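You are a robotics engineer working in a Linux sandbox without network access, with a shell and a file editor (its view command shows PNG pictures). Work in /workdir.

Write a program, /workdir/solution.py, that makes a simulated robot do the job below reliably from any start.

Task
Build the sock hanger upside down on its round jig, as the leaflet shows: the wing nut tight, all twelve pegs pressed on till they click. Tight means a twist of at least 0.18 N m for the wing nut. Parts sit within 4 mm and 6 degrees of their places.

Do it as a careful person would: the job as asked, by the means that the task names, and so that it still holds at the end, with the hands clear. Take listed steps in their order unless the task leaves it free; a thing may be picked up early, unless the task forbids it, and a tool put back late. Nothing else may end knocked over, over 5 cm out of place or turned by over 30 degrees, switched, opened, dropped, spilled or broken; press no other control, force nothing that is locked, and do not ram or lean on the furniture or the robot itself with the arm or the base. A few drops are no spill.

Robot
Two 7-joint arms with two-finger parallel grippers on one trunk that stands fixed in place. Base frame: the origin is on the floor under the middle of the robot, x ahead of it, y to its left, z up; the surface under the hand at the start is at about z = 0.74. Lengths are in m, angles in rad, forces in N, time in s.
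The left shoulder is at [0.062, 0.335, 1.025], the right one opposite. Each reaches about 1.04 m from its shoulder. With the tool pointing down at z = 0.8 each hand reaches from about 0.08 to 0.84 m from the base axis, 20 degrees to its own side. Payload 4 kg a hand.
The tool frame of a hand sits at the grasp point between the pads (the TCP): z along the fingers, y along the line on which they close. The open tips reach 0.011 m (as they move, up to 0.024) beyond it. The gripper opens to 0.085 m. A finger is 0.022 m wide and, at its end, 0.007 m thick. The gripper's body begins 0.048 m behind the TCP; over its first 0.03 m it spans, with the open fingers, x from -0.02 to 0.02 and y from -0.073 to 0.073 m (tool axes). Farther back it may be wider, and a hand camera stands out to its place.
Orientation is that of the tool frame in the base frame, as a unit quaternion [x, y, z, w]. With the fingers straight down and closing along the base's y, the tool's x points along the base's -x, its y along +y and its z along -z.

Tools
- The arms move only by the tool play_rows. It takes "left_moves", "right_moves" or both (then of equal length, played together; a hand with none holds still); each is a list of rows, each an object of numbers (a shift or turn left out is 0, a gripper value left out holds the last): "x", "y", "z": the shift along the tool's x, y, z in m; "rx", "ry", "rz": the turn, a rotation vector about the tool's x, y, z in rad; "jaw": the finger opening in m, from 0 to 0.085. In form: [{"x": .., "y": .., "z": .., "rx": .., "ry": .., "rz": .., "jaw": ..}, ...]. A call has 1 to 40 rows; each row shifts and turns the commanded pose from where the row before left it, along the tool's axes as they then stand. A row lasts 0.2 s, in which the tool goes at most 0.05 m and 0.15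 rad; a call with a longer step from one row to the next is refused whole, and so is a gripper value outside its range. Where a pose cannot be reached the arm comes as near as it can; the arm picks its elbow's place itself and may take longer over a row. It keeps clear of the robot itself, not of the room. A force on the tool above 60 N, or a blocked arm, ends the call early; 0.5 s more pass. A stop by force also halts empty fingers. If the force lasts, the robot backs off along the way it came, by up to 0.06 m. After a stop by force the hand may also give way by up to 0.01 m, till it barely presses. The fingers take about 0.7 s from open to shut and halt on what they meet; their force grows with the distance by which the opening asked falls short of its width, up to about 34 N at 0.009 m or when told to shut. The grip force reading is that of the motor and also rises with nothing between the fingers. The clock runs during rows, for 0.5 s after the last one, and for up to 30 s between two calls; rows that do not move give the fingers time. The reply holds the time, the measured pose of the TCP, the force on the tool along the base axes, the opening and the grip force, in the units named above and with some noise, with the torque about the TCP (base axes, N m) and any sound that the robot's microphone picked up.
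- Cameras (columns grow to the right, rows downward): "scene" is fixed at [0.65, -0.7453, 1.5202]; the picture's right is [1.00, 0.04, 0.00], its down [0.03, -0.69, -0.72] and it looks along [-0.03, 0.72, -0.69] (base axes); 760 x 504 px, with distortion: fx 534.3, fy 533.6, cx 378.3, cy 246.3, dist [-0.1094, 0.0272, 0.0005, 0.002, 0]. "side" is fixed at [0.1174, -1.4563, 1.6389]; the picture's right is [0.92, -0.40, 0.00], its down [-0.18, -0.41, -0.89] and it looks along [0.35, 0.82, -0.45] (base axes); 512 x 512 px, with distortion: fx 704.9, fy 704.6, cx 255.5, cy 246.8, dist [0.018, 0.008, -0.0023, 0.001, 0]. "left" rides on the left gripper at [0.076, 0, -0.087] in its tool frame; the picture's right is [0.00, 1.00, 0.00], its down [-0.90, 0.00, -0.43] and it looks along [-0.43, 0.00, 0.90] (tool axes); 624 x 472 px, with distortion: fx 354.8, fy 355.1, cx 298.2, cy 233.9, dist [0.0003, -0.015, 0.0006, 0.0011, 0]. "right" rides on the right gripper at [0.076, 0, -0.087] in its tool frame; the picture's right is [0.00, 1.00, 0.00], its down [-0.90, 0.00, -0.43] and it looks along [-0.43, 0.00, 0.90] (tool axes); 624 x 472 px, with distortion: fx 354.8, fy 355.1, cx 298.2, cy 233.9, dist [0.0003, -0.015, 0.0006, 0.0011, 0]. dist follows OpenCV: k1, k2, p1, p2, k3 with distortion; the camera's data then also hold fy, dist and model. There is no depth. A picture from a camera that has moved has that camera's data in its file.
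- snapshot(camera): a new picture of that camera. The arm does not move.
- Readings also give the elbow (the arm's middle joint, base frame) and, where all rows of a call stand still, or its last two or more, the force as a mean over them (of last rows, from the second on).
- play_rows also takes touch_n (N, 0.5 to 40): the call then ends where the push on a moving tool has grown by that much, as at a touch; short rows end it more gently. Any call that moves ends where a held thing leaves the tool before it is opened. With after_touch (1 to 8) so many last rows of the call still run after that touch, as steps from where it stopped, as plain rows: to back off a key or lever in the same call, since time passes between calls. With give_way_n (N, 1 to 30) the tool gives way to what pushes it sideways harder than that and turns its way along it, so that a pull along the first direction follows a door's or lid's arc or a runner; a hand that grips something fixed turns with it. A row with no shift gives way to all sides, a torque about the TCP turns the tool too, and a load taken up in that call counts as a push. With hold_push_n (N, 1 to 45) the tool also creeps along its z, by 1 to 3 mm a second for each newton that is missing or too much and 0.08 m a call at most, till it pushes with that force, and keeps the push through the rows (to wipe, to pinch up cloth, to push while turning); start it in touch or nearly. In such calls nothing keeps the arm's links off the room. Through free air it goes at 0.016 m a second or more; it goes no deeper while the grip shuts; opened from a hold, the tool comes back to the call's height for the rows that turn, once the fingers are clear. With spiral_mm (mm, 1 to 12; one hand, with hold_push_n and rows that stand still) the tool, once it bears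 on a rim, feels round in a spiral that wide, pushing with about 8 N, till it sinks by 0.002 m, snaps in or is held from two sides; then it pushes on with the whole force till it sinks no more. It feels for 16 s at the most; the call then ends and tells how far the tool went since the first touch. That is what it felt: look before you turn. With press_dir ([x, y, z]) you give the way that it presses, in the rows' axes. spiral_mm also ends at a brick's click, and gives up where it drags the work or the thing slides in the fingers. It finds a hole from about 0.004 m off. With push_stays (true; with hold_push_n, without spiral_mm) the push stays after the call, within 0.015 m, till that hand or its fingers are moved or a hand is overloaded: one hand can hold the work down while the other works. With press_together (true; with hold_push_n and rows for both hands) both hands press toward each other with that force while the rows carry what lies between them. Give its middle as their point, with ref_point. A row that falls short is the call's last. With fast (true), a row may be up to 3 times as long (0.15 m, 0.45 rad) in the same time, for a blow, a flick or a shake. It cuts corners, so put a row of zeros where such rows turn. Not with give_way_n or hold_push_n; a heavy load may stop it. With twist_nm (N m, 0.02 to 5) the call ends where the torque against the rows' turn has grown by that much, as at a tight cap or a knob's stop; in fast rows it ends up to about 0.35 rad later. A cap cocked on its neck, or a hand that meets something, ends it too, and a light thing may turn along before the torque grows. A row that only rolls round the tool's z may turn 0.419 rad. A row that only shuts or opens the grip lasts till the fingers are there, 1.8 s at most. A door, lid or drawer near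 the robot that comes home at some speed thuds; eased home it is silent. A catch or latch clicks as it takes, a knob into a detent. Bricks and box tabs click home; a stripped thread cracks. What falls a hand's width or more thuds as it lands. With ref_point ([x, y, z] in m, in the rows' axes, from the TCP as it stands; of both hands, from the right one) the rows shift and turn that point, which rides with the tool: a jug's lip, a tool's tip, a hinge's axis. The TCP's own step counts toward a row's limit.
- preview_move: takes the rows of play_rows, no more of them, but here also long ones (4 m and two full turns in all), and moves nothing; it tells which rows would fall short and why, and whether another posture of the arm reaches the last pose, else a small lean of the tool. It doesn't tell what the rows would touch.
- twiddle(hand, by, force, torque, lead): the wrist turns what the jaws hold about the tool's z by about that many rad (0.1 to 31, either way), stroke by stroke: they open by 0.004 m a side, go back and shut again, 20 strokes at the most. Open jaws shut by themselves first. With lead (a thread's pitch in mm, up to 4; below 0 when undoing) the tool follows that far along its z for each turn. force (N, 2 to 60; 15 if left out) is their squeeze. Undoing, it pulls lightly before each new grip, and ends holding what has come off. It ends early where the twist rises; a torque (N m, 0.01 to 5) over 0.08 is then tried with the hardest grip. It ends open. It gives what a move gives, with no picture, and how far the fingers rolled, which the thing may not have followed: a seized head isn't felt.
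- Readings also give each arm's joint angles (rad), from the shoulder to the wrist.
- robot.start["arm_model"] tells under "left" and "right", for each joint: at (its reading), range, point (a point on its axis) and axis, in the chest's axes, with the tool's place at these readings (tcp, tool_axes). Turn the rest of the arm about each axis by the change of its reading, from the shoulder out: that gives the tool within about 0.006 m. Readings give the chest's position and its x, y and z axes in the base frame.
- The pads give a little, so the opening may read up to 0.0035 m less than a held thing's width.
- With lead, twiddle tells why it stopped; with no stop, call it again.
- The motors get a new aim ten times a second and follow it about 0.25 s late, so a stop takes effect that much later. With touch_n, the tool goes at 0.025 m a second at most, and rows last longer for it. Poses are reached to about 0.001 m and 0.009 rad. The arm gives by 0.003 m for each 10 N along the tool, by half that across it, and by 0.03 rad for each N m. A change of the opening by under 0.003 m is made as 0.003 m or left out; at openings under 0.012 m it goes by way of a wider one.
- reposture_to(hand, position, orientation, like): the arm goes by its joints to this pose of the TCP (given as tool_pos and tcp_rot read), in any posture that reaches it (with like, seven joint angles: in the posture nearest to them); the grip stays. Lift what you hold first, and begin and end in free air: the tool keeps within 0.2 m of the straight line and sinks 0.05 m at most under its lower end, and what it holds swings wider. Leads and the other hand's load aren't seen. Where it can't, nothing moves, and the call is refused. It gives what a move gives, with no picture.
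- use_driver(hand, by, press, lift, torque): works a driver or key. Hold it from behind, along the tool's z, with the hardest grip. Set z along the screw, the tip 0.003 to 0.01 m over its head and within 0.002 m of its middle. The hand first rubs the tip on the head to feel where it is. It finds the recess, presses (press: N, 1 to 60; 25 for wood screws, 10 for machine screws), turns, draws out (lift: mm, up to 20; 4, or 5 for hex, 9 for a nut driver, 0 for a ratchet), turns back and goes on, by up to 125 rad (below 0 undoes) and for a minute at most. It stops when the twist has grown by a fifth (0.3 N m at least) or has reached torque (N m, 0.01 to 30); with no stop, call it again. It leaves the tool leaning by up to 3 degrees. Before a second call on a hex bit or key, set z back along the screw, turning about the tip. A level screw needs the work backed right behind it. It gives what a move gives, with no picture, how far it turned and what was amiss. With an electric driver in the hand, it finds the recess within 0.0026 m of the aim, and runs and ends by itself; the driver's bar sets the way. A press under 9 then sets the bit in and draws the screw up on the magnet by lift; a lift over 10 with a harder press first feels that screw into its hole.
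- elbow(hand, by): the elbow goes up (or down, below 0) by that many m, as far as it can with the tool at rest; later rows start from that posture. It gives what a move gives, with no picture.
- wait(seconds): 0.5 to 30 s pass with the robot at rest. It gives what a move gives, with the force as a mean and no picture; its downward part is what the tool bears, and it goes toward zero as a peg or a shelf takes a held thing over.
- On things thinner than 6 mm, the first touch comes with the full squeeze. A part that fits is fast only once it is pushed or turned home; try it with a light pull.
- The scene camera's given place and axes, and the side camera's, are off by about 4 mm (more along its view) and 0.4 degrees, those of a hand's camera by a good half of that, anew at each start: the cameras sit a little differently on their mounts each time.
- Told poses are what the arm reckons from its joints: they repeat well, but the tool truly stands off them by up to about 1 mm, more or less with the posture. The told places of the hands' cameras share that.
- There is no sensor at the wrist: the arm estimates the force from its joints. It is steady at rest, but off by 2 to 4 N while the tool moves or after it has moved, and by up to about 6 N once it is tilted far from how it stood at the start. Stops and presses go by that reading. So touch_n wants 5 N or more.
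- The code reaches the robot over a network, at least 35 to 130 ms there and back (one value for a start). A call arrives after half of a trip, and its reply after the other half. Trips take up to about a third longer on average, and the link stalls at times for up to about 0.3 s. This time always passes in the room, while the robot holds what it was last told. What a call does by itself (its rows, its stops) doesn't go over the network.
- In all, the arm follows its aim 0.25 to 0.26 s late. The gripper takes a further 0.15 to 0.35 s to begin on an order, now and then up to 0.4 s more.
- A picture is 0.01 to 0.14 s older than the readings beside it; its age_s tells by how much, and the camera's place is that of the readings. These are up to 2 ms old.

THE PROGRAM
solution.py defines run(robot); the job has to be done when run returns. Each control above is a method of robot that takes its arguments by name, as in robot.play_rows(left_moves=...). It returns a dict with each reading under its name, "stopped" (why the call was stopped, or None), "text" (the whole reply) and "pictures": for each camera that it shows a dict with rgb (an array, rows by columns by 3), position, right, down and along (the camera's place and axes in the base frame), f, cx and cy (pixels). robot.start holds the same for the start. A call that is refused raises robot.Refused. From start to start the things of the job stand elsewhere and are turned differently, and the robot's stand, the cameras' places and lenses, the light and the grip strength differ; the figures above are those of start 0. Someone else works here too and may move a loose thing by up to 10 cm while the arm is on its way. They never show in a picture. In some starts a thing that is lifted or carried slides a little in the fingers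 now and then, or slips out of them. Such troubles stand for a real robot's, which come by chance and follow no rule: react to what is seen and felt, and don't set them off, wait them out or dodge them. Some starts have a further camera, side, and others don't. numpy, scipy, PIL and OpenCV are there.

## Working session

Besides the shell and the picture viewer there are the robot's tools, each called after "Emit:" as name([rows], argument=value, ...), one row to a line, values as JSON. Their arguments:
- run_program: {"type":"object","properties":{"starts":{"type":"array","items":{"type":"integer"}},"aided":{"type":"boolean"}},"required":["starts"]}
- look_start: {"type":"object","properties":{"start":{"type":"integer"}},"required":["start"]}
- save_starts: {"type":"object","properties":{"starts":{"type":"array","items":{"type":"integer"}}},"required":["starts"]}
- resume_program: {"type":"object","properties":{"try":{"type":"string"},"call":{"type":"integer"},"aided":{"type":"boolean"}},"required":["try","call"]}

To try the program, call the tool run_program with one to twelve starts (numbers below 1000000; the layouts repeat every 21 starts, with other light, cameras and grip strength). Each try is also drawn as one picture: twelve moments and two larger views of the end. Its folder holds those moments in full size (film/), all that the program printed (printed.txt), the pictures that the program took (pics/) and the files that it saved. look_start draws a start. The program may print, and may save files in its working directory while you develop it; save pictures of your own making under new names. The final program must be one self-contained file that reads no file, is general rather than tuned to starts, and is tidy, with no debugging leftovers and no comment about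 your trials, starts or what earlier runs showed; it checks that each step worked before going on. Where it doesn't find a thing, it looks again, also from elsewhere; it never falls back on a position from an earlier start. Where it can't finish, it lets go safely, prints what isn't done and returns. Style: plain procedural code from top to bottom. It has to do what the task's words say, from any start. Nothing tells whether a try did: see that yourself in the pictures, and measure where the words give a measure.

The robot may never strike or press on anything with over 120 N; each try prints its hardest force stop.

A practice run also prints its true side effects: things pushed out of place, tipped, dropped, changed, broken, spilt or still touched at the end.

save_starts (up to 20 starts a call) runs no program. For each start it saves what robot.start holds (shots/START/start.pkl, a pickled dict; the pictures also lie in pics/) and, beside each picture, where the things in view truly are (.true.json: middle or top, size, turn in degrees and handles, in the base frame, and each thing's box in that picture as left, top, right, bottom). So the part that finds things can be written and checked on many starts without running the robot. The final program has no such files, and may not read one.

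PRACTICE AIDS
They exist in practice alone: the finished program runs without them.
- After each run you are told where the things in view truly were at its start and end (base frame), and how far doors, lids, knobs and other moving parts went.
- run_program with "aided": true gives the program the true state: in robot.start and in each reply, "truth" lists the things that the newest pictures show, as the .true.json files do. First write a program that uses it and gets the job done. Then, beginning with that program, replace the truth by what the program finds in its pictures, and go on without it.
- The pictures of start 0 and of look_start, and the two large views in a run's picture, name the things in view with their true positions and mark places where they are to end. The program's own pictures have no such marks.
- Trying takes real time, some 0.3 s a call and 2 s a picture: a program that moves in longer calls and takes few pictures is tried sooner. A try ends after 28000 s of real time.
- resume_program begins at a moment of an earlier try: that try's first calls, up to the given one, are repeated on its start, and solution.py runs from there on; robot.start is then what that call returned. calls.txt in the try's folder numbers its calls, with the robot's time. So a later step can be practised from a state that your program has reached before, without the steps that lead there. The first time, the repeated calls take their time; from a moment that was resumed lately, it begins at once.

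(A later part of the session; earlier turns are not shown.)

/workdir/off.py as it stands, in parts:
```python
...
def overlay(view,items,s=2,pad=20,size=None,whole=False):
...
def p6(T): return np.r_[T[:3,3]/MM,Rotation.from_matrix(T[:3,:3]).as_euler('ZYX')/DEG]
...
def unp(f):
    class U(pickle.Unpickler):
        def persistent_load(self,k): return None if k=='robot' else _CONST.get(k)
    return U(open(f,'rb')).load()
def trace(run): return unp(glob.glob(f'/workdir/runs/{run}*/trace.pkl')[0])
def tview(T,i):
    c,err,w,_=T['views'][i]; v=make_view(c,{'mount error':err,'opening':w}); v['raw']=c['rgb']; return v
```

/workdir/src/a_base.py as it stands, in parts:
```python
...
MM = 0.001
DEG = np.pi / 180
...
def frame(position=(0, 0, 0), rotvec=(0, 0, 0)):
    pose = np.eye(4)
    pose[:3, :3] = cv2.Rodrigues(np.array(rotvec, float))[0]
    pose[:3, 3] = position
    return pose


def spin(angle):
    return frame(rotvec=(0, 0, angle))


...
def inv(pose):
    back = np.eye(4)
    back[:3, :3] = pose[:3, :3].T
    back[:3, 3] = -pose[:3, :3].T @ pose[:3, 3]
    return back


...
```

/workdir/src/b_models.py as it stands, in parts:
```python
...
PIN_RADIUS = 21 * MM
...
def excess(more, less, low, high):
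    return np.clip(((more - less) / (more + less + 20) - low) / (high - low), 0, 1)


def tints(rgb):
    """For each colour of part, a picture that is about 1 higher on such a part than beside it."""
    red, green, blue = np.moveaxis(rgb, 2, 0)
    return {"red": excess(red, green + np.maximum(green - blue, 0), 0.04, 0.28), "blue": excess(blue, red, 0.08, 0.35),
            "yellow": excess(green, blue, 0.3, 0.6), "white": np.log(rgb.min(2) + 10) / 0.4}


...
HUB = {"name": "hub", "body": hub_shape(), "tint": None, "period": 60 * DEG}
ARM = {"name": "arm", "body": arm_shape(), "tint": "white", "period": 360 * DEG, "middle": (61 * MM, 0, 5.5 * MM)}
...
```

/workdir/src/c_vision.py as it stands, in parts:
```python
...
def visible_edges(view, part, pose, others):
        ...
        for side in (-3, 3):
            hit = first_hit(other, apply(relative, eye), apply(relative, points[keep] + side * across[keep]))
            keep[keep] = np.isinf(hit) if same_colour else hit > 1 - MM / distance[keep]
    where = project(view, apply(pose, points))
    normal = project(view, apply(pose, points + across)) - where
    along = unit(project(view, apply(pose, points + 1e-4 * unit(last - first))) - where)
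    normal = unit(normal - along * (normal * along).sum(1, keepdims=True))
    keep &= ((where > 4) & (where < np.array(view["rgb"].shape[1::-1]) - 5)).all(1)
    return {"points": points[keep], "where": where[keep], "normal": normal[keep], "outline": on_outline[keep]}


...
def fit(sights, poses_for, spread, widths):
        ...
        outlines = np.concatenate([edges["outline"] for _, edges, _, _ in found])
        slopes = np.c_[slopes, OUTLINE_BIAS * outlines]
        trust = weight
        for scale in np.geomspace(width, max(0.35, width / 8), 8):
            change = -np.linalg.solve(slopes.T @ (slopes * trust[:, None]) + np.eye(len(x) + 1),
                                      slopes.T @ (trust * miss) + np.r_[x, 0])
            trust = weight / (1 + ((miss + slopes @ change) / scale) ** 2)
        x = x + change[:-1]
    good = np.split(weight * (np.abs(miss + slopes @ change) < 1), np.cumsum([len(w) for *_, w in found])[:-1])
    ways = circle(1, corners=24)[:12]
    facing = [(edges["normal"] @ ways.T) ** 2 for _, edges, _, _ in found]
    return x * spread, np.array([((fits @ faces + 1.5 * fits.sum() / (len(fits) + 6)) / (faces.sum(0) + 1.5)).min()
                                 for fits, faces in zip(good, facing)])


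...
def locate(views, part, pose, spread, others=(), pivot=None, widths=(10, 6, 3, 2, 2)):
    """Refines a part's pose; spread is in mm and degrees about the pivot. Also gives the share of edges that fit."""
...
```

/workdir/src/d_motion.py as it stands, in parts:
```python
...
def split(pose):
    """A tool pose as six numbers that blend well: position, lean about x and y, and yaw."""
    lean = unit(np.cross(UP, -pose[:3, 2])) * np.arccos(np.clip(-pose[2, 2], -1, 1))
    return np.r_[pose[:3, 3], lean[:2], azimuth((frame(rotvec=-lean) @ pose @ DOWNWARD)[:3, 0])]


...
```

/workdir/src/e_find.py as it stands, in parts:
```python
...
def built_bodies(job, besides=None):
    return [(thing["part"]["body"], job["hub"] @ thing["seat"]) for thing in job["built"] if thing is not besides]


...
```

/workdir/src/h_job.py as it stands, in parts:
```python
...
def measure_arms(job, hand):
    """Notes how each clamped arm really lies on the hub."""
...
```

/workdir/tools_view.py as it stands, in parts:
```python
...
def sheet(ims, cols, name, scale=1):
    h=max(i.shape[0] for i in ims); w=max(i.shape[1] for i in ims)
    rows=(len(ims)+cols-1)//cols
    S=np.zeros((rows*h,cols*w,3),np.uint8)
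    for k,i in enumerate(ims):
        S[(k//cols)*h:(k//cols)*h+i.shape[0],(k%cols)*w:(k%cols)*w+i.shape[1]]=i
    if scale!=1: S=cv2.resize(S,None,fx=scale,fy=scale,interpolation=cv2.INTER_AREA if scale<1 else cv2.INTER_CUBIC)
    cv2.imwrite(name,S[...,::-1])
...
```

View /workdir/tmp/a.png

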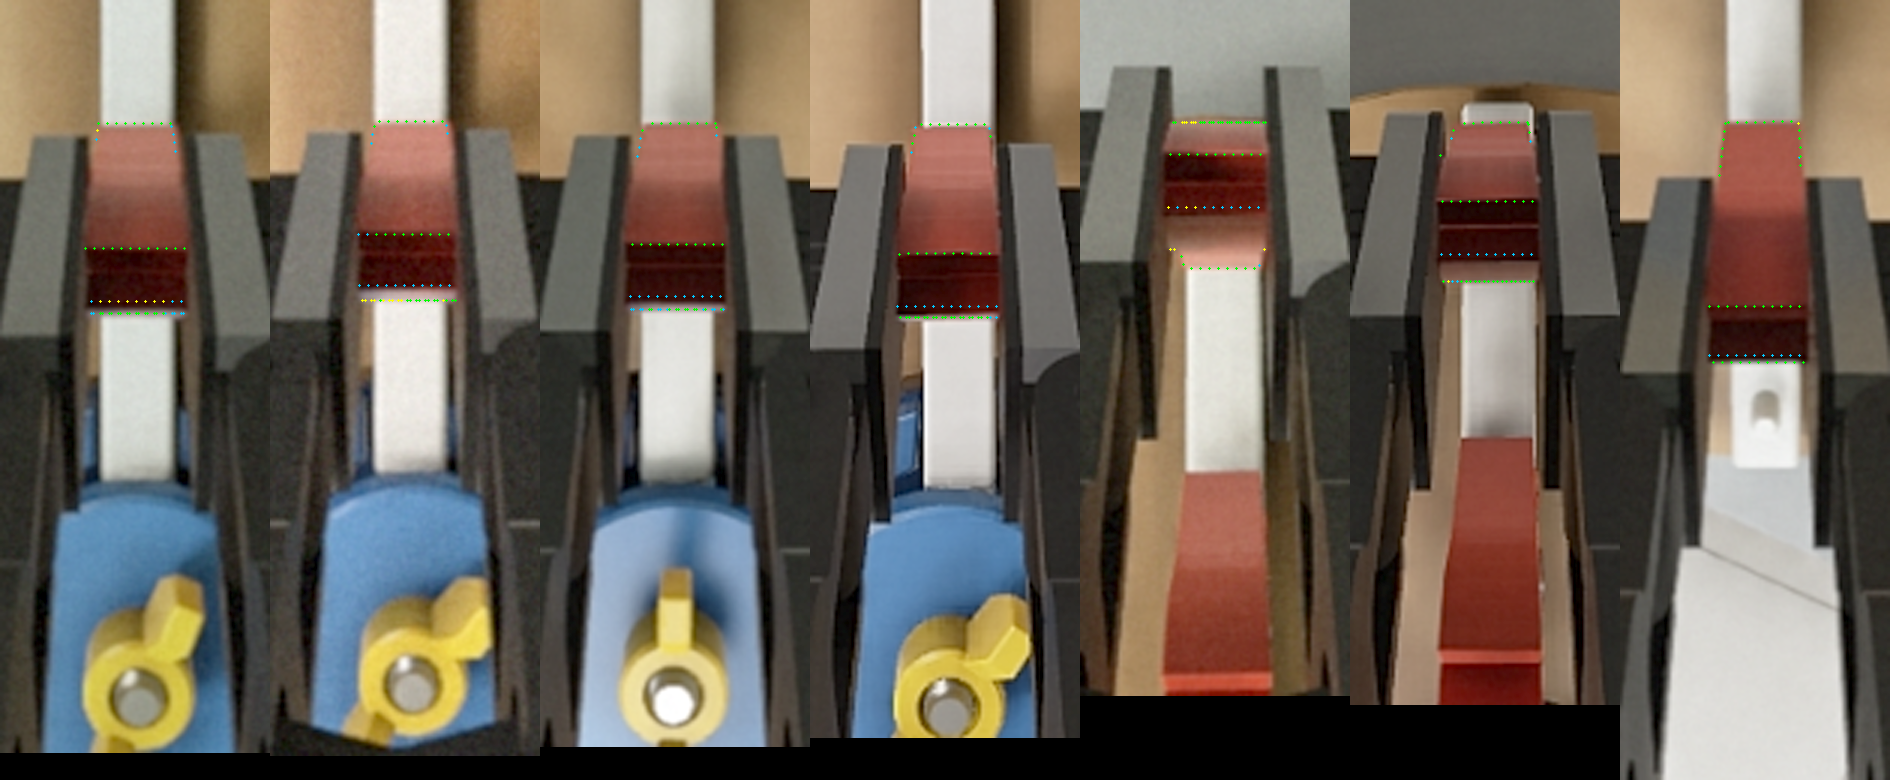

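```bash
cd /workdir && python - <<'E'
def sub(f,a,b):
    s=open(f).read(); assert s.count(a)==1,(f,a,s.count(a)); open(f,'w').write(s.replace(a,b))
sub('src/c_vision.py','''    return {"points": points[keep], "where": where[keep], "normal": normal[keep], "outline": on_outline[keep]}''',
'''    return {"points": points[keep], "where": where[keep], "normal": normal[keep], "outline": on_outline[keep],
            "leeway": np.maximum(1, 0.55 * MM * view["focal"][0] / distance[keep])}''')
sub('src/c_vision.py','''    good = np.split(weight * (np.abs(miss + slopes @ change) < 1), np.cumsum''','''    leeway = np.concatenate([edges["leeway"] for _, edges, _, _ in found])
    good = np.split(weight * (np.abs(miss + slopes @ change) < leeway), np.cumsum''')
sub('src/b_models.py','excess(green, blue, 0.3, 0.6)','excess(green, blue, 0.15, 0.6)')
E
cat > tmp/t9.py <<'E'
exec(open('/workdir/off.py').read())
ims=[]
for run in ('019_start0','020_start2','020_start4','020_start6','020_start7','020_start19'):
    T=trace(run); job=unp(glob.glob(f'runs/{run}/job_*measure_arms.pkl')[0]); n=int(glob.glob(f'runs/{run}/job_*measure_arms.pkl')[0].split('job_')[1][:4])
    h0=unp(sorted(glob.glob(f'runs/{run}/job_*hub.pkl'))[0])['hub']; print(run,p6(h0))
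    ids=[i for i,v in enumerate(T['views']) if v[3]<=n][-2:]
    for i in ids:
        v=tview(T,i); H=frame((job['hub'][0,3],job['hub'][1,3],h0[2,3]),(0,0,p6(h0)[3]*DEG))
        others=[(b,p,False) for b,p in built_bodies(job)]
        H,s=max((locate([v],HUB,H@spin(t*DEG),(1.5,1.5,0.02,0.02,0.02,4),others,widths=(4,2,2,2)) for t in (0,-3,3)),key=best_fit)
        out=[]
        for k in range(6):
            place=H@spin(k*60*DEG)@frame((PIN_RADIUS,0,0))
            p,q=max((locate([v],ARM,place@spin(t*DEG),(0.3,0.3,0.02,0.02,0.02,2),others[6:],place,widths=(6,3,2,2)) for t in (0,-3,3)),key=best_fit)
            out.append('%5.1f(%.2f)'%(p6(inv(place)@p)[3],q))
        print('  ',p6(H)[:4],round(s,2),*out)
    ims.append(overlay(v,[(HUB,H,others)],size=310))
sheet(ims,6,'/workdir/tmp/a.png')
E
python tmp/t9.py
```

```text
019_start0 [685.28  -0.19 823.09  30.08   0.03   0.17]
   [685.44   0.54 823.1   27.82] 0.98  -1.7(0.88)  -0.9(0.18)  -1.6(0.19)  -1.4(0.20)  -1.7(0.98)  -2.1(0.93)
   [685.26   1.3  823.09  27.24] 0.98  -1.0(0.99)  -0.4(0.92)  -0.9(0.85)  -0.9(0.18)  -1.2(0.53)  -1.3(0.20)
020_start2 [685.35  -0.32 824.64  30.2    0.07   0.22]
   [685.78  -2.2  824.64  27.22] 0.98  -1.1(0.86)  -1.3(0.20)   0.2(0.18)  -1.4(0.47)  -1.5(0.99)  -1.5(0.93)
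   [685.4   -1.86 824.64  27.97] 0.96  -1.8(0.99)  -2.2(0.93)  -0.6(0.19)  -2.3(0.21)  -2.3(0.20)  -2.1(0.86)
020_start4 [684.78  -0.33 822.77  29.89   0.1    0.08]
   [684.85  -2.4  822.77  27.03] 0.98   2.6(0.20)  -0.9(0.23)   1.5(0.19)   2.3(0.96)   0.8(0.98)   2.5(0.93)
   [684.73  -1.84 822.77  27.98] 0.94   1.7(0.22)  -2.0(0.93)   0.5(0.93)   1.2(0.96)  -0.2(0.18)   1.5(0.21)
020_start6 [684.11   0.12 822.13  30.18   0.12   0.16]
   [684.54  -1.33 822.13  27.25] 0.98  -2.6(0.24)  -2.7(0.23)  -2.8(0.22)  -2.3(0.22)  -2.6(0.19)  -1.2(0.93)
   [684.22  -0.25 822.13  27.73] 0.96  -2.9(0.21)  -3.2(0.94)  -3.3(0.99)  -3.0(0.21)  -3.2(0.69)  -1.5(0.20)
020_start7 [685.19   0.17 822.75  30.     0.07   0.14]
   [685.33   0.02 822.76  26.9 ] 0.97  -0.1(0.99)   0.4(0.20)   1.7(0.21)   1.8(0.99)   1.3(0.99)  -0.3(0.93)
   [685.     0.66 822.76  27.83] 1.0  -1.0(0.87)  -0.5(0.92)   0.7(0.87)   0.7(0.73)   0.3(0.32)  -1.0(0.20)
020_start19 [684.74   0.15 822.42  30.26   0.07   0.06]
   [684.77  -0.05 822.42  27.17] 0.98   2.3(0.99)   3.6(0.23)   4.0(0.23)   0.9(0.32)   3.2(0.99)   1.4(0.93)
   [684.4    0.   822.42  27.85] 0.99   1.5(0.97)   2.7(0.94)   3.3(0.23)   0.0(0.17)   2.5(0.21)   0.8(0.86)
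```

View /workdir/tmp/a.png

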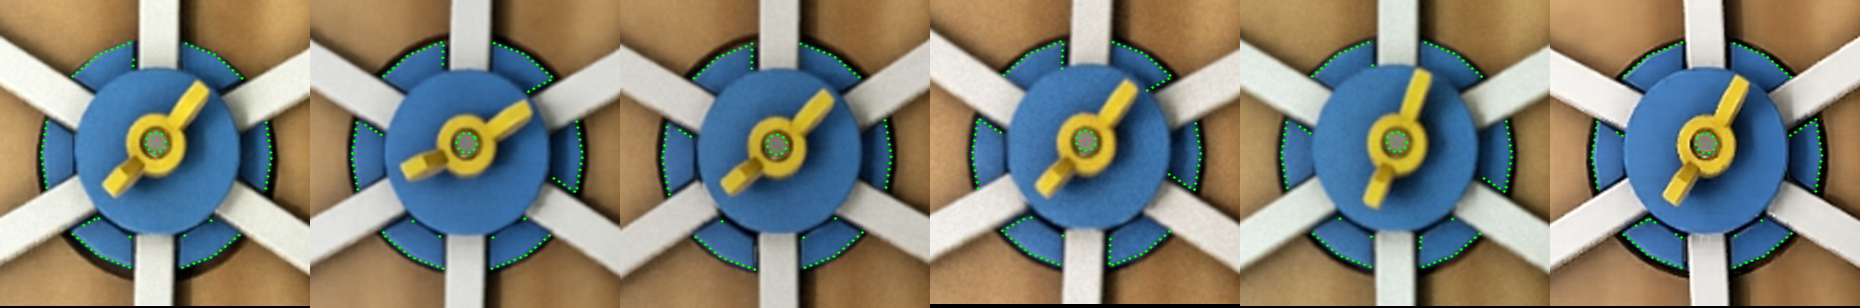

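```bash
cd /workdir && wc -l src/* && cat src/a_base.py src/b_models.py
```

```text
  149 src/a_base.py
  113 src/b_models.py
  223 src/c_vision.py
  134 src/d_motion.py
   99 src/e_find.py
  135 src/f_plan.py
  138 src/g_handle.py
  195 src/h_job.py
   80 src/z_debug.py
 1266 total
"""Builds the sock hanger on its jig: six arms, the cover, the wing nut, then the inner and the outer pegs.

Every part is found in the hand cameras' pictures by fitting its shape to the edges seen there.
Poses are 4 x 4 matrices in the base frame; lengths are in m, except that shapes are drawn in mm.
"""
import functools
import itertools

import cv2
import numpy as np
from scipy.spatial.transform import Rotation

MM = 0.001
DEG = np.pi / 180
UP = np.array([0.0, 0.0, 1.0])


# ---------------------------------------------------------------- frames

def frame(position=(0, 0, 0), rotvec=(0, 0, 0)):
    pose = np.eye(4)
    pose[:3, :3] = cv2.Rodrigues(np.array(rotvec, float))[0]
    pose[:3, 3] = position
    return pose


def spin(angle):
    return frame(rotvec=(0, 0, angle))


def raised(pose, height):
    return frame(height * UP) @ pose


def inv(pose):
    back = np.eye(4)
    back[:3, :3] = pose[:3, :3].T
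    back[:3, 3] = -pose[:3, :3].T @ pose[:3, 3]
    return back


def apply(pose, points):
    return np.asarray(points, float) @ pose[:3, :3].T + pose[:3, 3]


def rotvec_of(pose):
    return Rotation.from_matrix(pose[:3, :3]).as_rotvec()


def length(vectors):
    return np.linalg.norm(vectors, axis=-1)


def unit(vectors):
    return vectors / np.maximum(length(vectors), 1e-12)[..., None]


def azimuth(vector):
    return np.arctan2(vector[1], vector[0])


def level_way(angle):
    return np.array([np.cos(angle), np.sin(angle), 0.0])


def nearest_turn(angle, wanted, period=2 * np.pi):
    return angle + period * np.round((wanted - angle) / period)


# ---------------------------------------------------------------- shapes

def circle(radius, x=0.0, y=0.0, corners=16):
    angles = 2 * np.pi * np.arange(corners) / corners
    return np.stack([x + radius * np.cos(angles), y + radius * np.sin(angles)], 1)


def turned(outline, angle):
    return np.array(outline, float) @ spin(angle)[:2, :2].T


def loop(outline, z):
    return [(x, y, z) for x, y in list(outline) + [outline[0]]]


def prism(outline, low, high, top=None):
    return np.array([loop(outline, low)[:-1], loop(outline if top is None else top, high)[:-1]], float)


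def box(x0, x1, y0, y1, low, high):
    return prism([(x0, y0), (x1, y0), (x1, y1), (x0, y1)], low, high)


def plate(profile, half_thickness, side=1):
    """A flat solid drawn in the x-z plane, mirrored in x where side is -1."""
    return prism(profile, -half_thickness, half_thickness)[..., [0, 2, 1]] * (side, 1, 1)


def shape(solids=(), lines=()):
    """A body made of convex solids (two rings of corners each) and of lines that show on it."""
    corners, edges, sides, planes, starts, marks = [], [], [], [], [], []
    for solid in solids:
        count, first, face = solid.shape[1], len(corners), len(planes)
        low, high = solid * MM
        normals = np.r_[np.cross(np.roll(low, -1, 0) - high, np.roll(high, -1, 0) - low),
                        [np.cross(ring, np.roll(ring, -1, 0)).sum(0) for ring in (low, high)]]
        anchors = np.r_[low, low[:1], high[:1]]
        normals = unit(normals * np.sign(((anchors - solid.mean((0, 1)) * MM) * normals).sum(1))[:, None])
        starts.append(face)
        planes += list(np.c_[normals, -(normals * anchors).sum(1)])
        corners += list(low) + list(high)
        for i in range(count):
            j = (i + 1) % count
            edges += [(first + i, first + j), (first + count + i, first + count + j), (first + j, first + count + j)]
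            sides += [(face + i, face + count), (face + i, face + count + 1), (face + i, face + j)]
    dots = [np.linspace(corners[a], corners[b], int(length(corners[a] - corners[b]) / (6 * MM)) + 2) for a, b in edges]
    dots += [solid.mean((0, 1))[None] * MM for solid in solids]
    for line in lines:
        marks += [(len(corners) + i, len(corners) + i + 1) for i in range(len(line) - 1)]
        corners += list(np.array(line, float) * MM)
    return {"solids": [solid.reshape(-1, 3) * MM for solid in solids], "corners": np.array(corners),
            "edges": np.array(edges, int).reshape(-1, 2), "sides": np.array(sides, int).reshape(-1, 2),
            "planes": np.array(planes).reshape(-1, 4), "starts": np.array(starts, int),
            "marks": np.array(marks, int).reshape(-1, 2),
            "dots": np.unique(np.concatenate(dots + [np.zeros((0, 3))]).round(5), axis=0)}


def first_hit(body, eye, points):
    """Where the rays from the eye to the points first meet the body, as a share of their length."""
    if not body["solids"] or not len(points):
        return np.full(len(points), np.inf)
    normals = body["planes"][:, :3]
    rate = (points - eye) @ normals.T
    share = -(normals @ eye + body["planes"][:, 3]) / np.where(np.abs(rate) < 1e-12, 1e-12, rate)
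    enter = np.maximum.reduceat(np.where(rate <= -1e-12, share, 0), body["starts"], axis=1)
    leave = np.minimum.reduceat(np.where(rate > -1e-12, share, np.inf), body["starts"], axis=1)
    return np.where(enter < leave, enter, np.inf).min(1)


def gap_between(body, pose, other, other_pose, enough=0.02):
    """The free space between two bodies, counted up to enough; below zero where they overlap."""
    gap = enough
    for solid, dots, relative in ((body, other["dots"], inv(pose) @ other_pose),
                                  (other, body["dots"], inv(other_pose) @ pose)):
        dots = apply(relative, dots)
        dots = dots[((dots > solid["corners"].min(0) - enough) & (dots < solid["corners"].max(0) + enough)).all(1)]
        if len(dots):
            heights = dots @ solid["planes"][:, :3].T + solid["planes"][:, 3]
            gap = min(gap, np.maximum.reduceat(heights, solid["starts"], axis=1).min())
    return gap


# ---------------------------------------------------------------- the hanger's parts and the jig

JIG_HEIGHT = 82.5 * MM
JIG_RADIUS = 154 * MM
PIN_RADIUS = 21 * MM
BOLT_TOP = 34.9 * MM
ARM_HEIGHT = 11 * MM
STUD_TOP = 20.2 * MM
STUDS = (63.5 * MM, 116 * MM)
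COVER_HEIGHT = 9.2 * MM
PEG_HEIGHT = 68 * MM
BOARD_HEIGHT = 10.5 * MM


def hub_shape():
    block = [(28.35, -6.8), (37.3, -12.4), (39.4, 0), (37.3, 12.4), (28.35, 6.8)]
    blocks = [turned(block, (30 + 60 * k) * DEG) for k in range(6)]
    pins = circle(PIN_RADIUS / MM, corners=6)
    solids = [prism(outline, 0, 7.46) for outline in blocks]
    solids += [prism(circle(3, *pin, corners=8), 0, 9.9) for pin in pins] + [prism(circle(4), 0, 33.9)]
    lines = [loop(outline, 7.46) for outline in blocks] + [loop(circle(2.13, *pin, corners=12), 10.9) for pin in pins]
    return shape(solids, lines + [loop(circle(3.06, corners=12), 34.9)])


def arm_shape():
    solids = [prism(circle(7.05), 0, 10.9), box(5.9, 129.7, -6.27, 6.27, 0, 10.9)]
    solids += [prism(circle(2.8, x / MM, corners=12), 10.9, 19.9) for x in STUDS]
    return shape(solids, [loop(circle(3.6), 10.3)])


def peg_shape():
    solids = [prism(circle(6.63), 0, 10.5), box(-2, 2, -4.7, 4.7, 10.5, 38)]
    lever = [[(8.64, 12.3), (11.04, 12.6), (6.73, 38.3), (2, 38.3)], [(0, 38.3), (6.73, 38.3), (7.23, 55.3), (0, 55.3)],
             [(0, 55.3), (7.23, 55.3), (3.83, 66.7), (2.53, 67.3), (0, 64.3)]]
    lips = [[(side * 2.75, -5.3, 67.3), (side * 2.75, 5.3, 67.3)] for side in (-1, 1)]
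    return shape(solids + [plate(profile, 5.68, side) for profile in lever for side in (-1, 1)], lips)


def nut_shape():
    wing = [(7, 2.4), (16.2, 5.6), (21.8, 14.1), (20.3, 21.8), (14.1, 21.8), (7, 12.8)]
    solids = [prism(circle(8.1, corners=24), 0, 12.4, circle(8.8, corners=24))]
    return shape(solids + [plate(wing, 2.24, side) for side in (-1, 1)], [loop(circle(4.3), 11.7)])


def cover_shape():
    return shape([prism(circle(26.5, corners=48), 0, 9.2)], [loop(circle(4.5), 8.5)])


def excess(more, less, low, high):
    return np.clip(((more - less) / (more + less + 20) - low) / (high - low), 0, 1)


def tints(rgb):
    """For each colour of part, a picture that is about 1 higher on such a part than beside it."""
    red, green, blue = np.moveaxis(rgb, 2, 0)
    return {"red": excess(red, green + np.maximum(green - blue, 0), 0.04, 0.28), "blue": excess(blue, red, 0.08, 0.35),
            "yellow": excess(green, blue, 0.15, 0.6), "white": np.log(rgb.min(2) + 10) / 0.4}


JIG = shape([prism(circle(JIG_RADIUS / MM, corners=48), -13, 0)])
BOARD_PATCH = shape([box(-28, 28, -28, 28, -10.5, -4)])
HUB = {"name": "hub", "body": hub_shape(), "tint": None, "period": 60 * DEG}
ARM = {"name": "arm", "body": arm_shape(), "tint": "white", "period": 360 * DEG, "middle": (61 * MM, 0, 5.5 * MM)}
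COVER = {"name": "cover", "body": cover_shape(), "tint": "blue", "period": 6 * DEG, "middle": (0, 0, 4.6 * MM)}
NUT = {"name": "wing nut", "body": nut_shape(), "tint": "yellow", "period": 180 * DEG, "middle": (0, 0, 9 * MM)}
PEG = {"name": "peg", "body": peg_shape(), "tint": "red", "period": 180 * DEG, "middle": (0, 0, 34 * MM)}
HUB_DISC = {"name": "hub", "body": shape([prism(circle(41, corners=48), 0, 6)]), "tint": "blue", "period": 6 * DEG,
            "middle": (0, 0, 3 * MM)}


# ---------------------------------------------------------------- the hands

OPEN = 0.085
MOUNT = frame((0.0755, 0, -0.0872), (0, -25.5 * DEG, 0)) @ spin(90 * DEG)


def tip_length(opening):
    """How far the finger tips reach beyond the TCP; they swing on links."""
    return np.sqrt(0.05715 ** 2 - (opening / 2 - 0.0055) ** 2) - 0.03275


def finger_solids(opening):
    inner, tip = opening / 2 / MM, tip_length(opening) / MM
    links = [(inner + 3, tip - 38), (inner + 14, tip - 37), (inner + 33, tip - 44), (68, -70), (7, -84)]
    links = np.array([[(side * (14.5 + 0.085 * (tip - 37 - z)), y, z) for y, z in links] for side in (-1, 1)])
    finger = [box(-11, 11, inner, inner + 7, tip - 38, tip), box(-9, 9, inner + 7, inner + 13.5, tip - 40, tip - 6), links]
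    palm = plate([(-20, -48), (20, -48), (43, -85), (-43, -85)], 16)[..., [1, 0, 2]]
    return [solid * (1, side, 1) for solid in finger for side in (-1, 1)] + [palm]


@functools.lru_cache(maxsize=None)
def hand_shape(opening):
    camera = plate([(35, -127), (77, -116), (99, -106), (89, -83), (64, -93), (35, -115)], 16)
    return shape(finger_solids(opening) + [camera, box(-20, 20, -68, 68, -100, -70), box(-57, -30, -20, 20, -122, -84),
                                           prism(circle(40, corners=12), -260, -100), box(30, 80, -48, 48, -172, -138)])


def pads_shape():
    """The edges of the two wide open pads, as the hand's own camera sees them."""
    lines, tip, root = [], 10.8, -26.6
    for side in (-1, 1):
        face, seam, back = side * 42.55, side * 44.05, side * 49.15
        lines += [[(11, back, tip - 3), (11, back, root + 1)], [(11, seam, tip - 3), (11, seam, root + 1)],
                  [(11, back - 0.7 * side, root), (11, seam + 0.7 * side, root)],
                  [(-11, face, tip - 4), (-11, face, root + 1)], [(8, face, tip), (-8, face, tip)],
                  [(-11, face + 0.4 * side, root), (-11, face + 2.5 * side, root)],
                  [(10.5, back - side, tip - 2.8), (10.5, face + side, tip - 2.8)]]
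    return shape(lines=lines)


PADS = {"name": "pads", "body": pads_shape(), "tint": None}
```

```bash
cd /workdir && cat src/c_vision.py src/d_motion.py
```

```text
# ---------------------------------------------------------------- fitting shapes to pictures

OUTLINE_BIAS = 0.4  # pixels by which blur and glare may move a whole outline in or out


def make_view(picture, hand):
    told = np.eye(4)
    left, _, right = np.linalg.svd(np.array([picture["right"], picture["down"], picture["along"]]).T)
    told[:3, :3], told[:3, 3] = left @ right, picture["position"]
    tool = told @ inv(MOUNT)
    rgb = cv2.GaussianBlur(np.asarray(picture["rgb"], np.float32), (0, 0), 0.6)
    return {"rgb": rgb, "tints": tints(rgb), "tool": tool, "camera": tool @ hand["mount error"] @ MOUNT,
            "focal": np.array([picture["f"], picture.get("fy", picture["f"])]), "centre": (picture["cx"], picture["cy"]),
            "dist": picture.get("dist", np.zeros(5)), "fingers": shape(finger_solids(hand["opening"]))}


def project(view, points):
    seen = apply(inv(view["camera"]), points)
    flat = np.clip(seen[..., :2] / np.maximum(seen[..., 2:], 1e-3), -1.6, 1.6)
    x, y = flat[..., 0], flat[..., 1]
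    k1, k2, p1, p2, k3 = view["dist"]
    r2 = x * x + y * y
    gain = 1 + r2 * (k1 + r2 * (k2 + r2 * k3))
    return np.stack([x * gain + 2 * p1 * x * y + p2 * (r2 + 2 * x * x),
                     y * gain + p1 * (r2 + 2 * y * y) + 2 * p2 * x * y], -1) * view["focal"] + view["centre"]


def sample(image, pixels, border=cv2.BORDER_REPLICATE):
    if not pixels.size:
        return np.zeros(pixels.shape[:-1] + image.shape[2:], np.float32)
    return cv2.remap(image, pixels.astype(np.float32), None, cv2.INTER_LINEAR, borderMode=border)


def visible_edges(view, part, pose, others):
    """Points, 3 pixels apart, on the lines and the outline of a part, with the way across the edge at each."""
    body = part["body"]
    eye = apply(inv(pose), view["camera"][:3, 3])
    facing = body["planes"][:, :3] @ eye + body["planes"][:, 3] > 0
    outline = (facing[body["sides"][:, 0]] != facing[body["sides"][:, 1]]) & (part["tint"] is not None)
    pairs = np.r_[body["edges"][outline], body["marks"]]
    outward = np.r_[body["planes"][body["sides"][outline], :3].sum(1), np.zeros((len(body["marks"]), 3))]
    pixels = project(view, apply(pose, body["corners"]))
    spans = np.minimum(length(pixels[pairs[:, 0]] - pixels[pairs[:, 1]]), 600)
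    ends = np.cumsum(spans)
    at = np.arange(1.5, ends[-1], 3.0)
    which = np.searchsorted(ends, at)
    first, last = body["corners"][pairs[which, 0]], body["corners"][pairs[which, 1]]
    points = last + (first - last) * ((ends[which] - at) / spans[which])[:, None]
    distance = length(points - eye)
    across = unit(np.cross(last - first, points - eye)) * (distance / view["focal"][0])[:, None]
    across *= np.where((across * outward[which]).sum(1) < 0, -1, 1)[:, None]
    on_outline = which < outline.sum()
    free = np.isinf(np.minimum(first_hit(body, eye, points + 0.7 * across), first_hit(body, eye, points + 2.5 * across)))
    keep = np.where(on_outline, free, first_hit(body, eye, points) > 1 - MM / distance)
    for other, other_pose, same_colour in others:
        relative = inv(other_pose) @ pose
        for side in (-3, 3):
            hit = first_hit(other, apply(relative, eye), apply(relative, points[keep] + side * across[keep]))
            keep[keep] = np.isinf(hit) if same_colour else hit > 1 - MM / distance[keep]
    where = project(view, apply(pose, points))
    normal = project(view, apply(pose, points + across)) - where
    along = unit(project(view, apply(pose, points + 1e-4 * unit(last - first))) - where)
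    normal = unit(normal - along * (normal * along).sum(1, keepdims=True))
    keep &= ((where > 4) & (where < np.array(view["rgb"].shape[1::-1]) - 5)).all(1)
    return {"points": points[keep], "where": where[keep], "normal": normal[keep], "outline": on_outline[keep],
            "leeway": np.maximum(1, 0.55 * MM * view["focal"][0] / distance[keep])}


def match_edges(view, part, edges, width):
    """For each edge point, the pixel on the picture's edge that goes with it, and how much that counts."""
    steps = np.arange(-width - 2, width + 2.01, 0.5)
    normal = edges["normal"]
    line = edges["where"][:, None] + steps[None, :, None] * normal[:, None]
    profile = sum(sample(view["rgb"], line + k * normal[:, None, ::-1] * (-1, 1)) for k in (-1, 0, 1)) / 3
    slope = length(profile[:, 2:] - profile[:, :-2]) / np.sqrt(profile.mean((1, 2)) / 120 + 0.05)[:, None]
    if part["tint"]:
        tint = np.pad(sample(view["tints"][part["tint"]], line), ((0, 0), (3, 3)), "edge")
        slope *= np.where(edges["outline"][:, None], np.clip((tint[:, :-8] - tint[:, 8:]) / 0.25, 0, 1), 1)
    middle, steps = slope[:, 1:-1], steps[2:-2]
    merit = middle / (middle + 25)
    rows = np.arange(len(normal))
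    shifts = np.mgrid[-width:width + 1, -width:width + 1].reshape(2, -1).T
    shifts = shifts[length(shifts) <= width]
    votes = merit[rows, np.round((shifts @ normal.T - steps[0]) * 2).astype(int)].sum(1)
    expected = normal @ shifts[np.argmax(votes * (1 - 0.2 * (length(shifts) / width) ** 2))]
    merit *= (middle >= slope[:, :-2]) & (middle >= slope[:, 2:])
    merit *= np.exp(-0.5 * ((steps - expected[:, None]) / (1 + width / 3)) ** 2)
    best = merit.argmax(1)
    before, peak, after = (slope[rows, best + k] for k in range(3))
    offset = steps[best] + 0.25 * np.clip((before - after) / np.minimum(before - 2 * peak + after, -1e-6), -1, 1)
    weight = np.where(merit[rows, best] > 0, np.clip((peak - 4) / 12, 0, 1), 0)
    return edges["where"] + offset[:, None] * normal, weight


def fit(sights, poses_for, spread, widths):
    """Sets unknowns, expected within their spread of zero, so that modelled edges meet those in the pictures.

    Each sight is (view, part, bodies that may hide it); poses_for gives each sight's pose for the unknowns.
    Returns the unknowns and, for each sight, the share of its edges that fit, taken in the worst direction.
    """
    x = np.zeros(len(spread))
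    for width in widths:
        found = []
        for (view, part, others), pose in zip(sights, poses_for(x * spread)):
            edges = visible_edges(view, part, pose, others)
            found.append((view, edges, *match_edges(view, part, edges, width)))
        if not any(len(weight) for *_, weight in found):
            return x * spread, np.zeros(len(sights))

        def misses(unknowns):
            return np.concatenate([((project(view, apply(pose, edges["points"])) - target) * edges["normal"]).sum(1)
                                   for (view, edges, target, _), pose in zip(found, poses_for(unknowns * spread))])

        weight = np.concatenate([weight for *_, weight in found])
        miss = misses(x)
        slopes = np.stack([(misses(x + 0.01 * step) - miss) / 0.01 for step in np.eye(len(x))], 1)
        outlines = np.concatenate([edges["outline"] for _, edges, _, _ in found])
        slopes = np.c_[slopes, OUTLINE_BIAS * outlines]
        trust = weight
        for scale in np.geomspace(width, max(0.35, width / 8), 8):
            change = -np.linalg.solve(slopes.T @ (slopes * trust[:, None]) + np.eye(len(x) + 1),
                                      slopes.T @ (trust * miss) + np.r_[x, 0])
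            trust = weight / (1 + ((miss + slopes @ change) / scale) ** 2)
        x = x + change[:-1]
    leeway = np.concatenate([edges["leeway"] for _, edges, _, _ in found])
    good = np.split(weight * (np.abs(miss + slopes @ change) < leeway), np.cumsum([len(w) for *_, w in found])[:-1])
    ways = circle(1, corners=24)[:12]
    facing = [(edges["normal"] @ ways.T) ** 2 for _, edges, _, _ in found]
    return x * spread, np.array([((fits @ faces + 1.5 * fits.sum() / (len(fits) + 6)) / (faces.sum(0) + 1.5)).min()
                                 for fits, faces in zip(good, facing)])


def best_fit(result):
    return result[1]


def locate(views, part, pose, spread, others=(), pivot=None, widths=(10, 6, 3, 2, 2)):
    """Refines a part's pose; spread is in mm and degrees about the pivot. Also gives the share of edges that fit."""
    pivot = frame(apply(pose, part.get("middle", (0, 0, 0)))) if pivot is None else pivot

    def poses_for(x):
        return [pivot @ frame(x[:3] * MM, x[3:] * DEG) @ inv(pivot) @ pose] * len(views)

    sights = [(view, part, [(view["fingers"], view["tool"], False), *others]) for view in views]
    x, shares = fit(sights, poses_for, np.array(spread, float), widths)
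    return poses_for(x)[0], shares.mean()


# ---------------------------------------------------------------- searching pictures for parts

CELL = 2 * MM


def paint(image, outlines, value):
    for corners in outlines:
        cv2.fillConvexPoly(image, cv2.convexHull(np.round(corners * 16).astype(np.int32)), value, cv2.LINE_8, 4)
    return image


def footprint(body, pose, size):
    """The body seen from straight above, less its hole, on a grid of 2 * size + 1 cells a side."""
    def cells(points):
        return (apply(pose, points)[:, :2] / CELL + size) * 4 + 1.5

    image = paint(np.zeros((8 * size + 4,) * 2, np.float32), [cells(solid) for solid in body["solids"]], 1)
    if len(body["marks"]) > 2 and abs(pose[2, 2]) > 0.9:
        paint(image, [cells(body["corners"][body["marks"][:, 0]])], 0)
    return cv2.resize(image, None, fx=0.25, fy=0.25, interpolation=cv2.INTER_AREA)


def likely_places(view, part, rest, floor, screens):
    """Poses, best first, in which the part's footprint matches its colour; it lies as rest says, on this floor."""
    free = np.ones(view["rgb"].shape[:2], np.float32)
    for body, pose in [(view["fingers"], view["tool"]), *screens]:
        paint(free, [project(view, apply(pose, solid)) for solid in body["solids"]], 0)
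    free = cv2.erode(free, np.ones((5, 5), np.uint8))
    eye, axis = view["camera"][:3, 3], view["camera"][:3, 2]
    half = min(0.36, 1.1 * (eye[2] - floor) + 0.04)
    steps = np.arange(-half, half, CELL)
    grid = np.stack([*np.meshgrid(steps, steps), 0 * np.outer(steps, steps)], -1)
    grid += eye + axis * (floor - eye[2]) / min(axis[2], -0.7) * (1, 1, 0) + UP * (floor - eye[2])
    height = apply(rest, part["body"]["corners"])[:, 2].max()
    layers = [project(view, grid + UP * z) for z in np.arange(7 * MM, max(height - 0.015, 8 * MM), 0.02)]
    known = np.min([sample(free, layer, cv2.BORDER_CONSTANT) for layer in layers], 0)
    tint = np.min([sample(view["tints"][part["tint"]], layer) for layer in layers], 0)
    tint -= tint.mean()
    centred = frame(-apply(rest, part["middle"]) * (1, 1, 0)) @ rest
    size = int(length(apply(centred, part["body"]["corners"])[:, :2]).max() / CELL) + 5
    best, best_turn = np.zeros_like(tint), np.zeros_like(tint)
    period = part["period"] if rest[2, 2] > 0.9 else 2 * np.pi
    for turn in np.arange(0, period - 1e-6, 5 * DEG if size > 25 else 15 * DEG):
        inside = footprint(part["body"], spin(turn) @ centred, size)
        window = cv2.dilate(inside, cv2.getStructuringElement(cv2.MORPH_ELLIPSE, (9, 9)))
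        count, total, squares, covered, on_part = (
            cv2.filter2D(image, -1, kernel, borderType=cv2.BORDER_CONSTANT)
            for image, kernel in ((known, window), (known * tint, window), (known * tint * tint, window),
                                  (known, inside), (known * tint, inside)))
        count = np.maximum(count, 1)
        variance = np.maximum(covered - covered ** 2 / count, 1) * (np.abs(squares - total ** 2 / count) + 0.03 * count)
        match = (on_part - covered * total / count) / np.sqrt(variance) * np.clip(covered / inside.sum() / 0.7, 0, 1)
        best_turn = np.where(match > best, turn, best_turn)
        best = np.maximum(best, match)
    peaks = np.argwhere((best == cv2.dilate(best, np.ones((11, 11), np.uint8))) & (best > 0.45))
    return [frame(grid[i, j]) @ spin(best_turn[i, j]) @ centred for i, j in sorted(peaks, key=lambda p: -best[tuple(p)])]


def search(view, part, rest, floor, screens):
    """The parts of this kind that the view shows lying as rest says on this floor: (pose, share of edges that fit)."""
    middle, others = frame(part["middle"]), [(body, pose, False) for body, pose in screens]
    if part is ARM:
        tries = [frame((slide, 0, 0)) for slide in (-7 * MM, 0, 7 * MM)]
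    elif part is PEG and rest[2, 2] > 0.9:
        tries = [spin(turn * DEG) for turn in range(0, 180, 30)]
    else:
        tries = [np.eye(4)]
    found = []
    for place in likely_places(view, part, rest, floor, screens)[:20]:
        fits = [locate([view], part, place @ middle @ change @ inv(middle), (3, 3, 0.3, 0.2, 0.2, 10), others,
                       widths=(5, 3, 2, 2)) for change in tries]
        found.append(max(fits, key=best_fit))
    return found


# ---------------------------------------------------------------- moving a hand

DOWNWARD = np.diag([-1.0, 1.0, -1.0, 1.0])
WRIST = (0, 0, -0.3095)
EASY_REACH, FULL_REACH = 0.724, 0.7315


class Stuck(Exception):
    """The job cannot go on."""


def hand_pose(position, yaw, pitch=0.0):
    """Fingers down, the camera looking along yaw; a positive pitch leans the wrist to the camera's side."""
    return frame(position, (0, 0, yaw)) @ frame(rotvec=(0, -pitch, 0)) @ DOWNWARD


def split(pose):
    """A tool pose as six numbers that blend well: position, lean about x and y, and yaw."""
    lean = unit(np.cross(UP, -pose[:3, 2])) * np.arccos(np.clip(-pose[2, 2], -1, 1))
    return np.r_[pose[:3, 3], lean[:2], azimuth((frame(rotvec=-lean) @ pose @ DOWNWARD)[:3, 0])]


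def join(numbers):
    return frame(numbers[:3], (*numbers[3:5], 0)) @ spin(numbers[5]) @ DOWNWARD


def blend(start, goal, turn=None, step=0.04):
    """Poses from start to goal, a row apart; turn is the change of yaw, the short way if left out."""
    first, last = split(start), split(goal)
    last[5] = nearest_turn(last[5], first[5] + (turn or 0))
    change = last - first
    count = int(max(length(change[:3]) / step, (length(change[3:5]) + abs(change[5])) / 0.14)) + 1
    return [join(first + change * k / count) for k in range(1, count + 1)]


def stretch(hand, pose):
    return length(apply(pose, WRIST) - hand["shoulder"])


def bearing(hand, pose):
    return azimuth(apply(pose, WRIST) - hand["shoulder"])


def within_reach(hand, pose):
    """The pose, drawn level toward the shoulder as far as the arm needs."""
    out = apply(pose, WRIST) - hand["shoulder"]
    spare = np.sqrt(max(FULL_REACH ** 2 - out[2] ** 2, 0.04)) - length(out[:2])
    return frame(min(spare, 0) * level_way(azimuth(out))) @ pose


def take_readings(job, reply):
    for name in ("left", "right"):
        job[name].update(pose=frame(reply[name + "_tool_pos"], Rotation.from_quat(reply[name + "_tcp_rot"]).as_rotvec()),
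                         opening=reply[name + "_opening"], roll=reply[name + "_joint angles"][6],
                         force=np.array(reply[name + "_force"]))
    job["heard"] += "".join(line for line in reply.get("text", "").splitlines() if line.startswith("heard"))
    return reply


def play(job, hand, rows, **options):
    for start in range(0, len(rows), 40):
        reply = take_readings(job, job["robot"].play_rows(**{hand["name"] + "_moves": rows[start:start + 40]}, **options))
        if reply["stopped"]:
            break
    return reply


def rows_through(start, poses, step=0.045):
    rows = []
    for goal in poses:
        for pose in blend(start, goal, step=step):
            change = inv(start) @ pose
            rows.append(dict(zip(("x", "y", "z", "rx", "ry", "rz"), np.r_[change[:3, 3], rotvec_of(change)].tolist())))
            start = pose
    return rows


def move(job, hand, *poses, jaw=None, step=0.045, **options):
    """Takes the tool through the poses and lets it come to rest."""
    rows = rows_through(hand["pose"], poses, step) + [{"x": 0.0}] * 2
    if jaw is not None:
        rows[0]["jaw"] = jaw
    return play(job, hand, rows, **options)


def set_jaw(job, hand, opening):
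    return play(job, hand, [{"jaw": opening}])


def wound_yaw(hand):
    """The tool's yaw, with whole turns counted as the last joint is wound."""
    return nearest_turn(split(hand["pose"])[5], bearing(hand, hand["pose"]) + np.pi + hand["roll sense"] * hand["roll"])


def roll(job, hand, angle, step=0.4, **options):
    """Turns the tool about its own axis, clockwise as seen from above."""
    count = int(abs(angle) / step) + 1
    return play(job, hand, [{"rz": angle / count}] * count + [{"x": 0.0}], **options)


def carry_lift(job, pose, load):
    """How far the tool has to rise for the fingers and their load to pass over everything."""
    points = [(x, y, 0.025) for x in (-0.012, 0.012) for y in (-0.05, 0.05)]
    if load:
        points = np.r_[points, apply(inv(load["grasp"]), load["part"]["body"]["corners"])]
    return max(0.0, job["ceiling"] - apply(pose, points)[:, 2].min())


def travel(job, hand, goal, jaw=None):
    """Goes up, across and down to the goal, turning the way that the last joint's range allows."""
    start, load = hand["pose"], hand["load"]
    turn = nearest_turn(split(goal)[5], bearing(hand, goal) + np.pi) - wound_yaw(hand)
    start, end = (raised(pose, carry_lift(job, pose, load)) for pose in (start, goal))
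    across = [within_reach(hand, raised(pose, carry_lift(job, pose, load))) for pose in [start] + blend(start, end, turn)]
    return move(job, hand, *across, within_reach(hand, goal), jaw=jaw)


def park(job, hand):
    travel(job, hand, hand_pose(hand["shoulder"] * (1, 1.2, 1) + (0.36, 0, 0.03), np.pi), jaw=OPEN)


def look(job, hand):
    view = make_view(job["robot"].snapshot(camera=hand["name"])["pictures"][hand["name"]], hand)
    hand["pose"] = view["tool"]
    return view


def look_from(job, hand, target, distance, swing=0.0, pitch=-22 * DEG):
    """A picture with the target in the part of the view that the fingers leave free."""
    pose = hand_pose(target, azimuth(hand["shoulder"] - target) + swing, pitch)
    travel(job, hand, pose @ frame(-MOUNT[:3, 3] - distance * np.array([-0.24, 0, 0.97])), jaw=OPEN)
    return look(job, hand)
```

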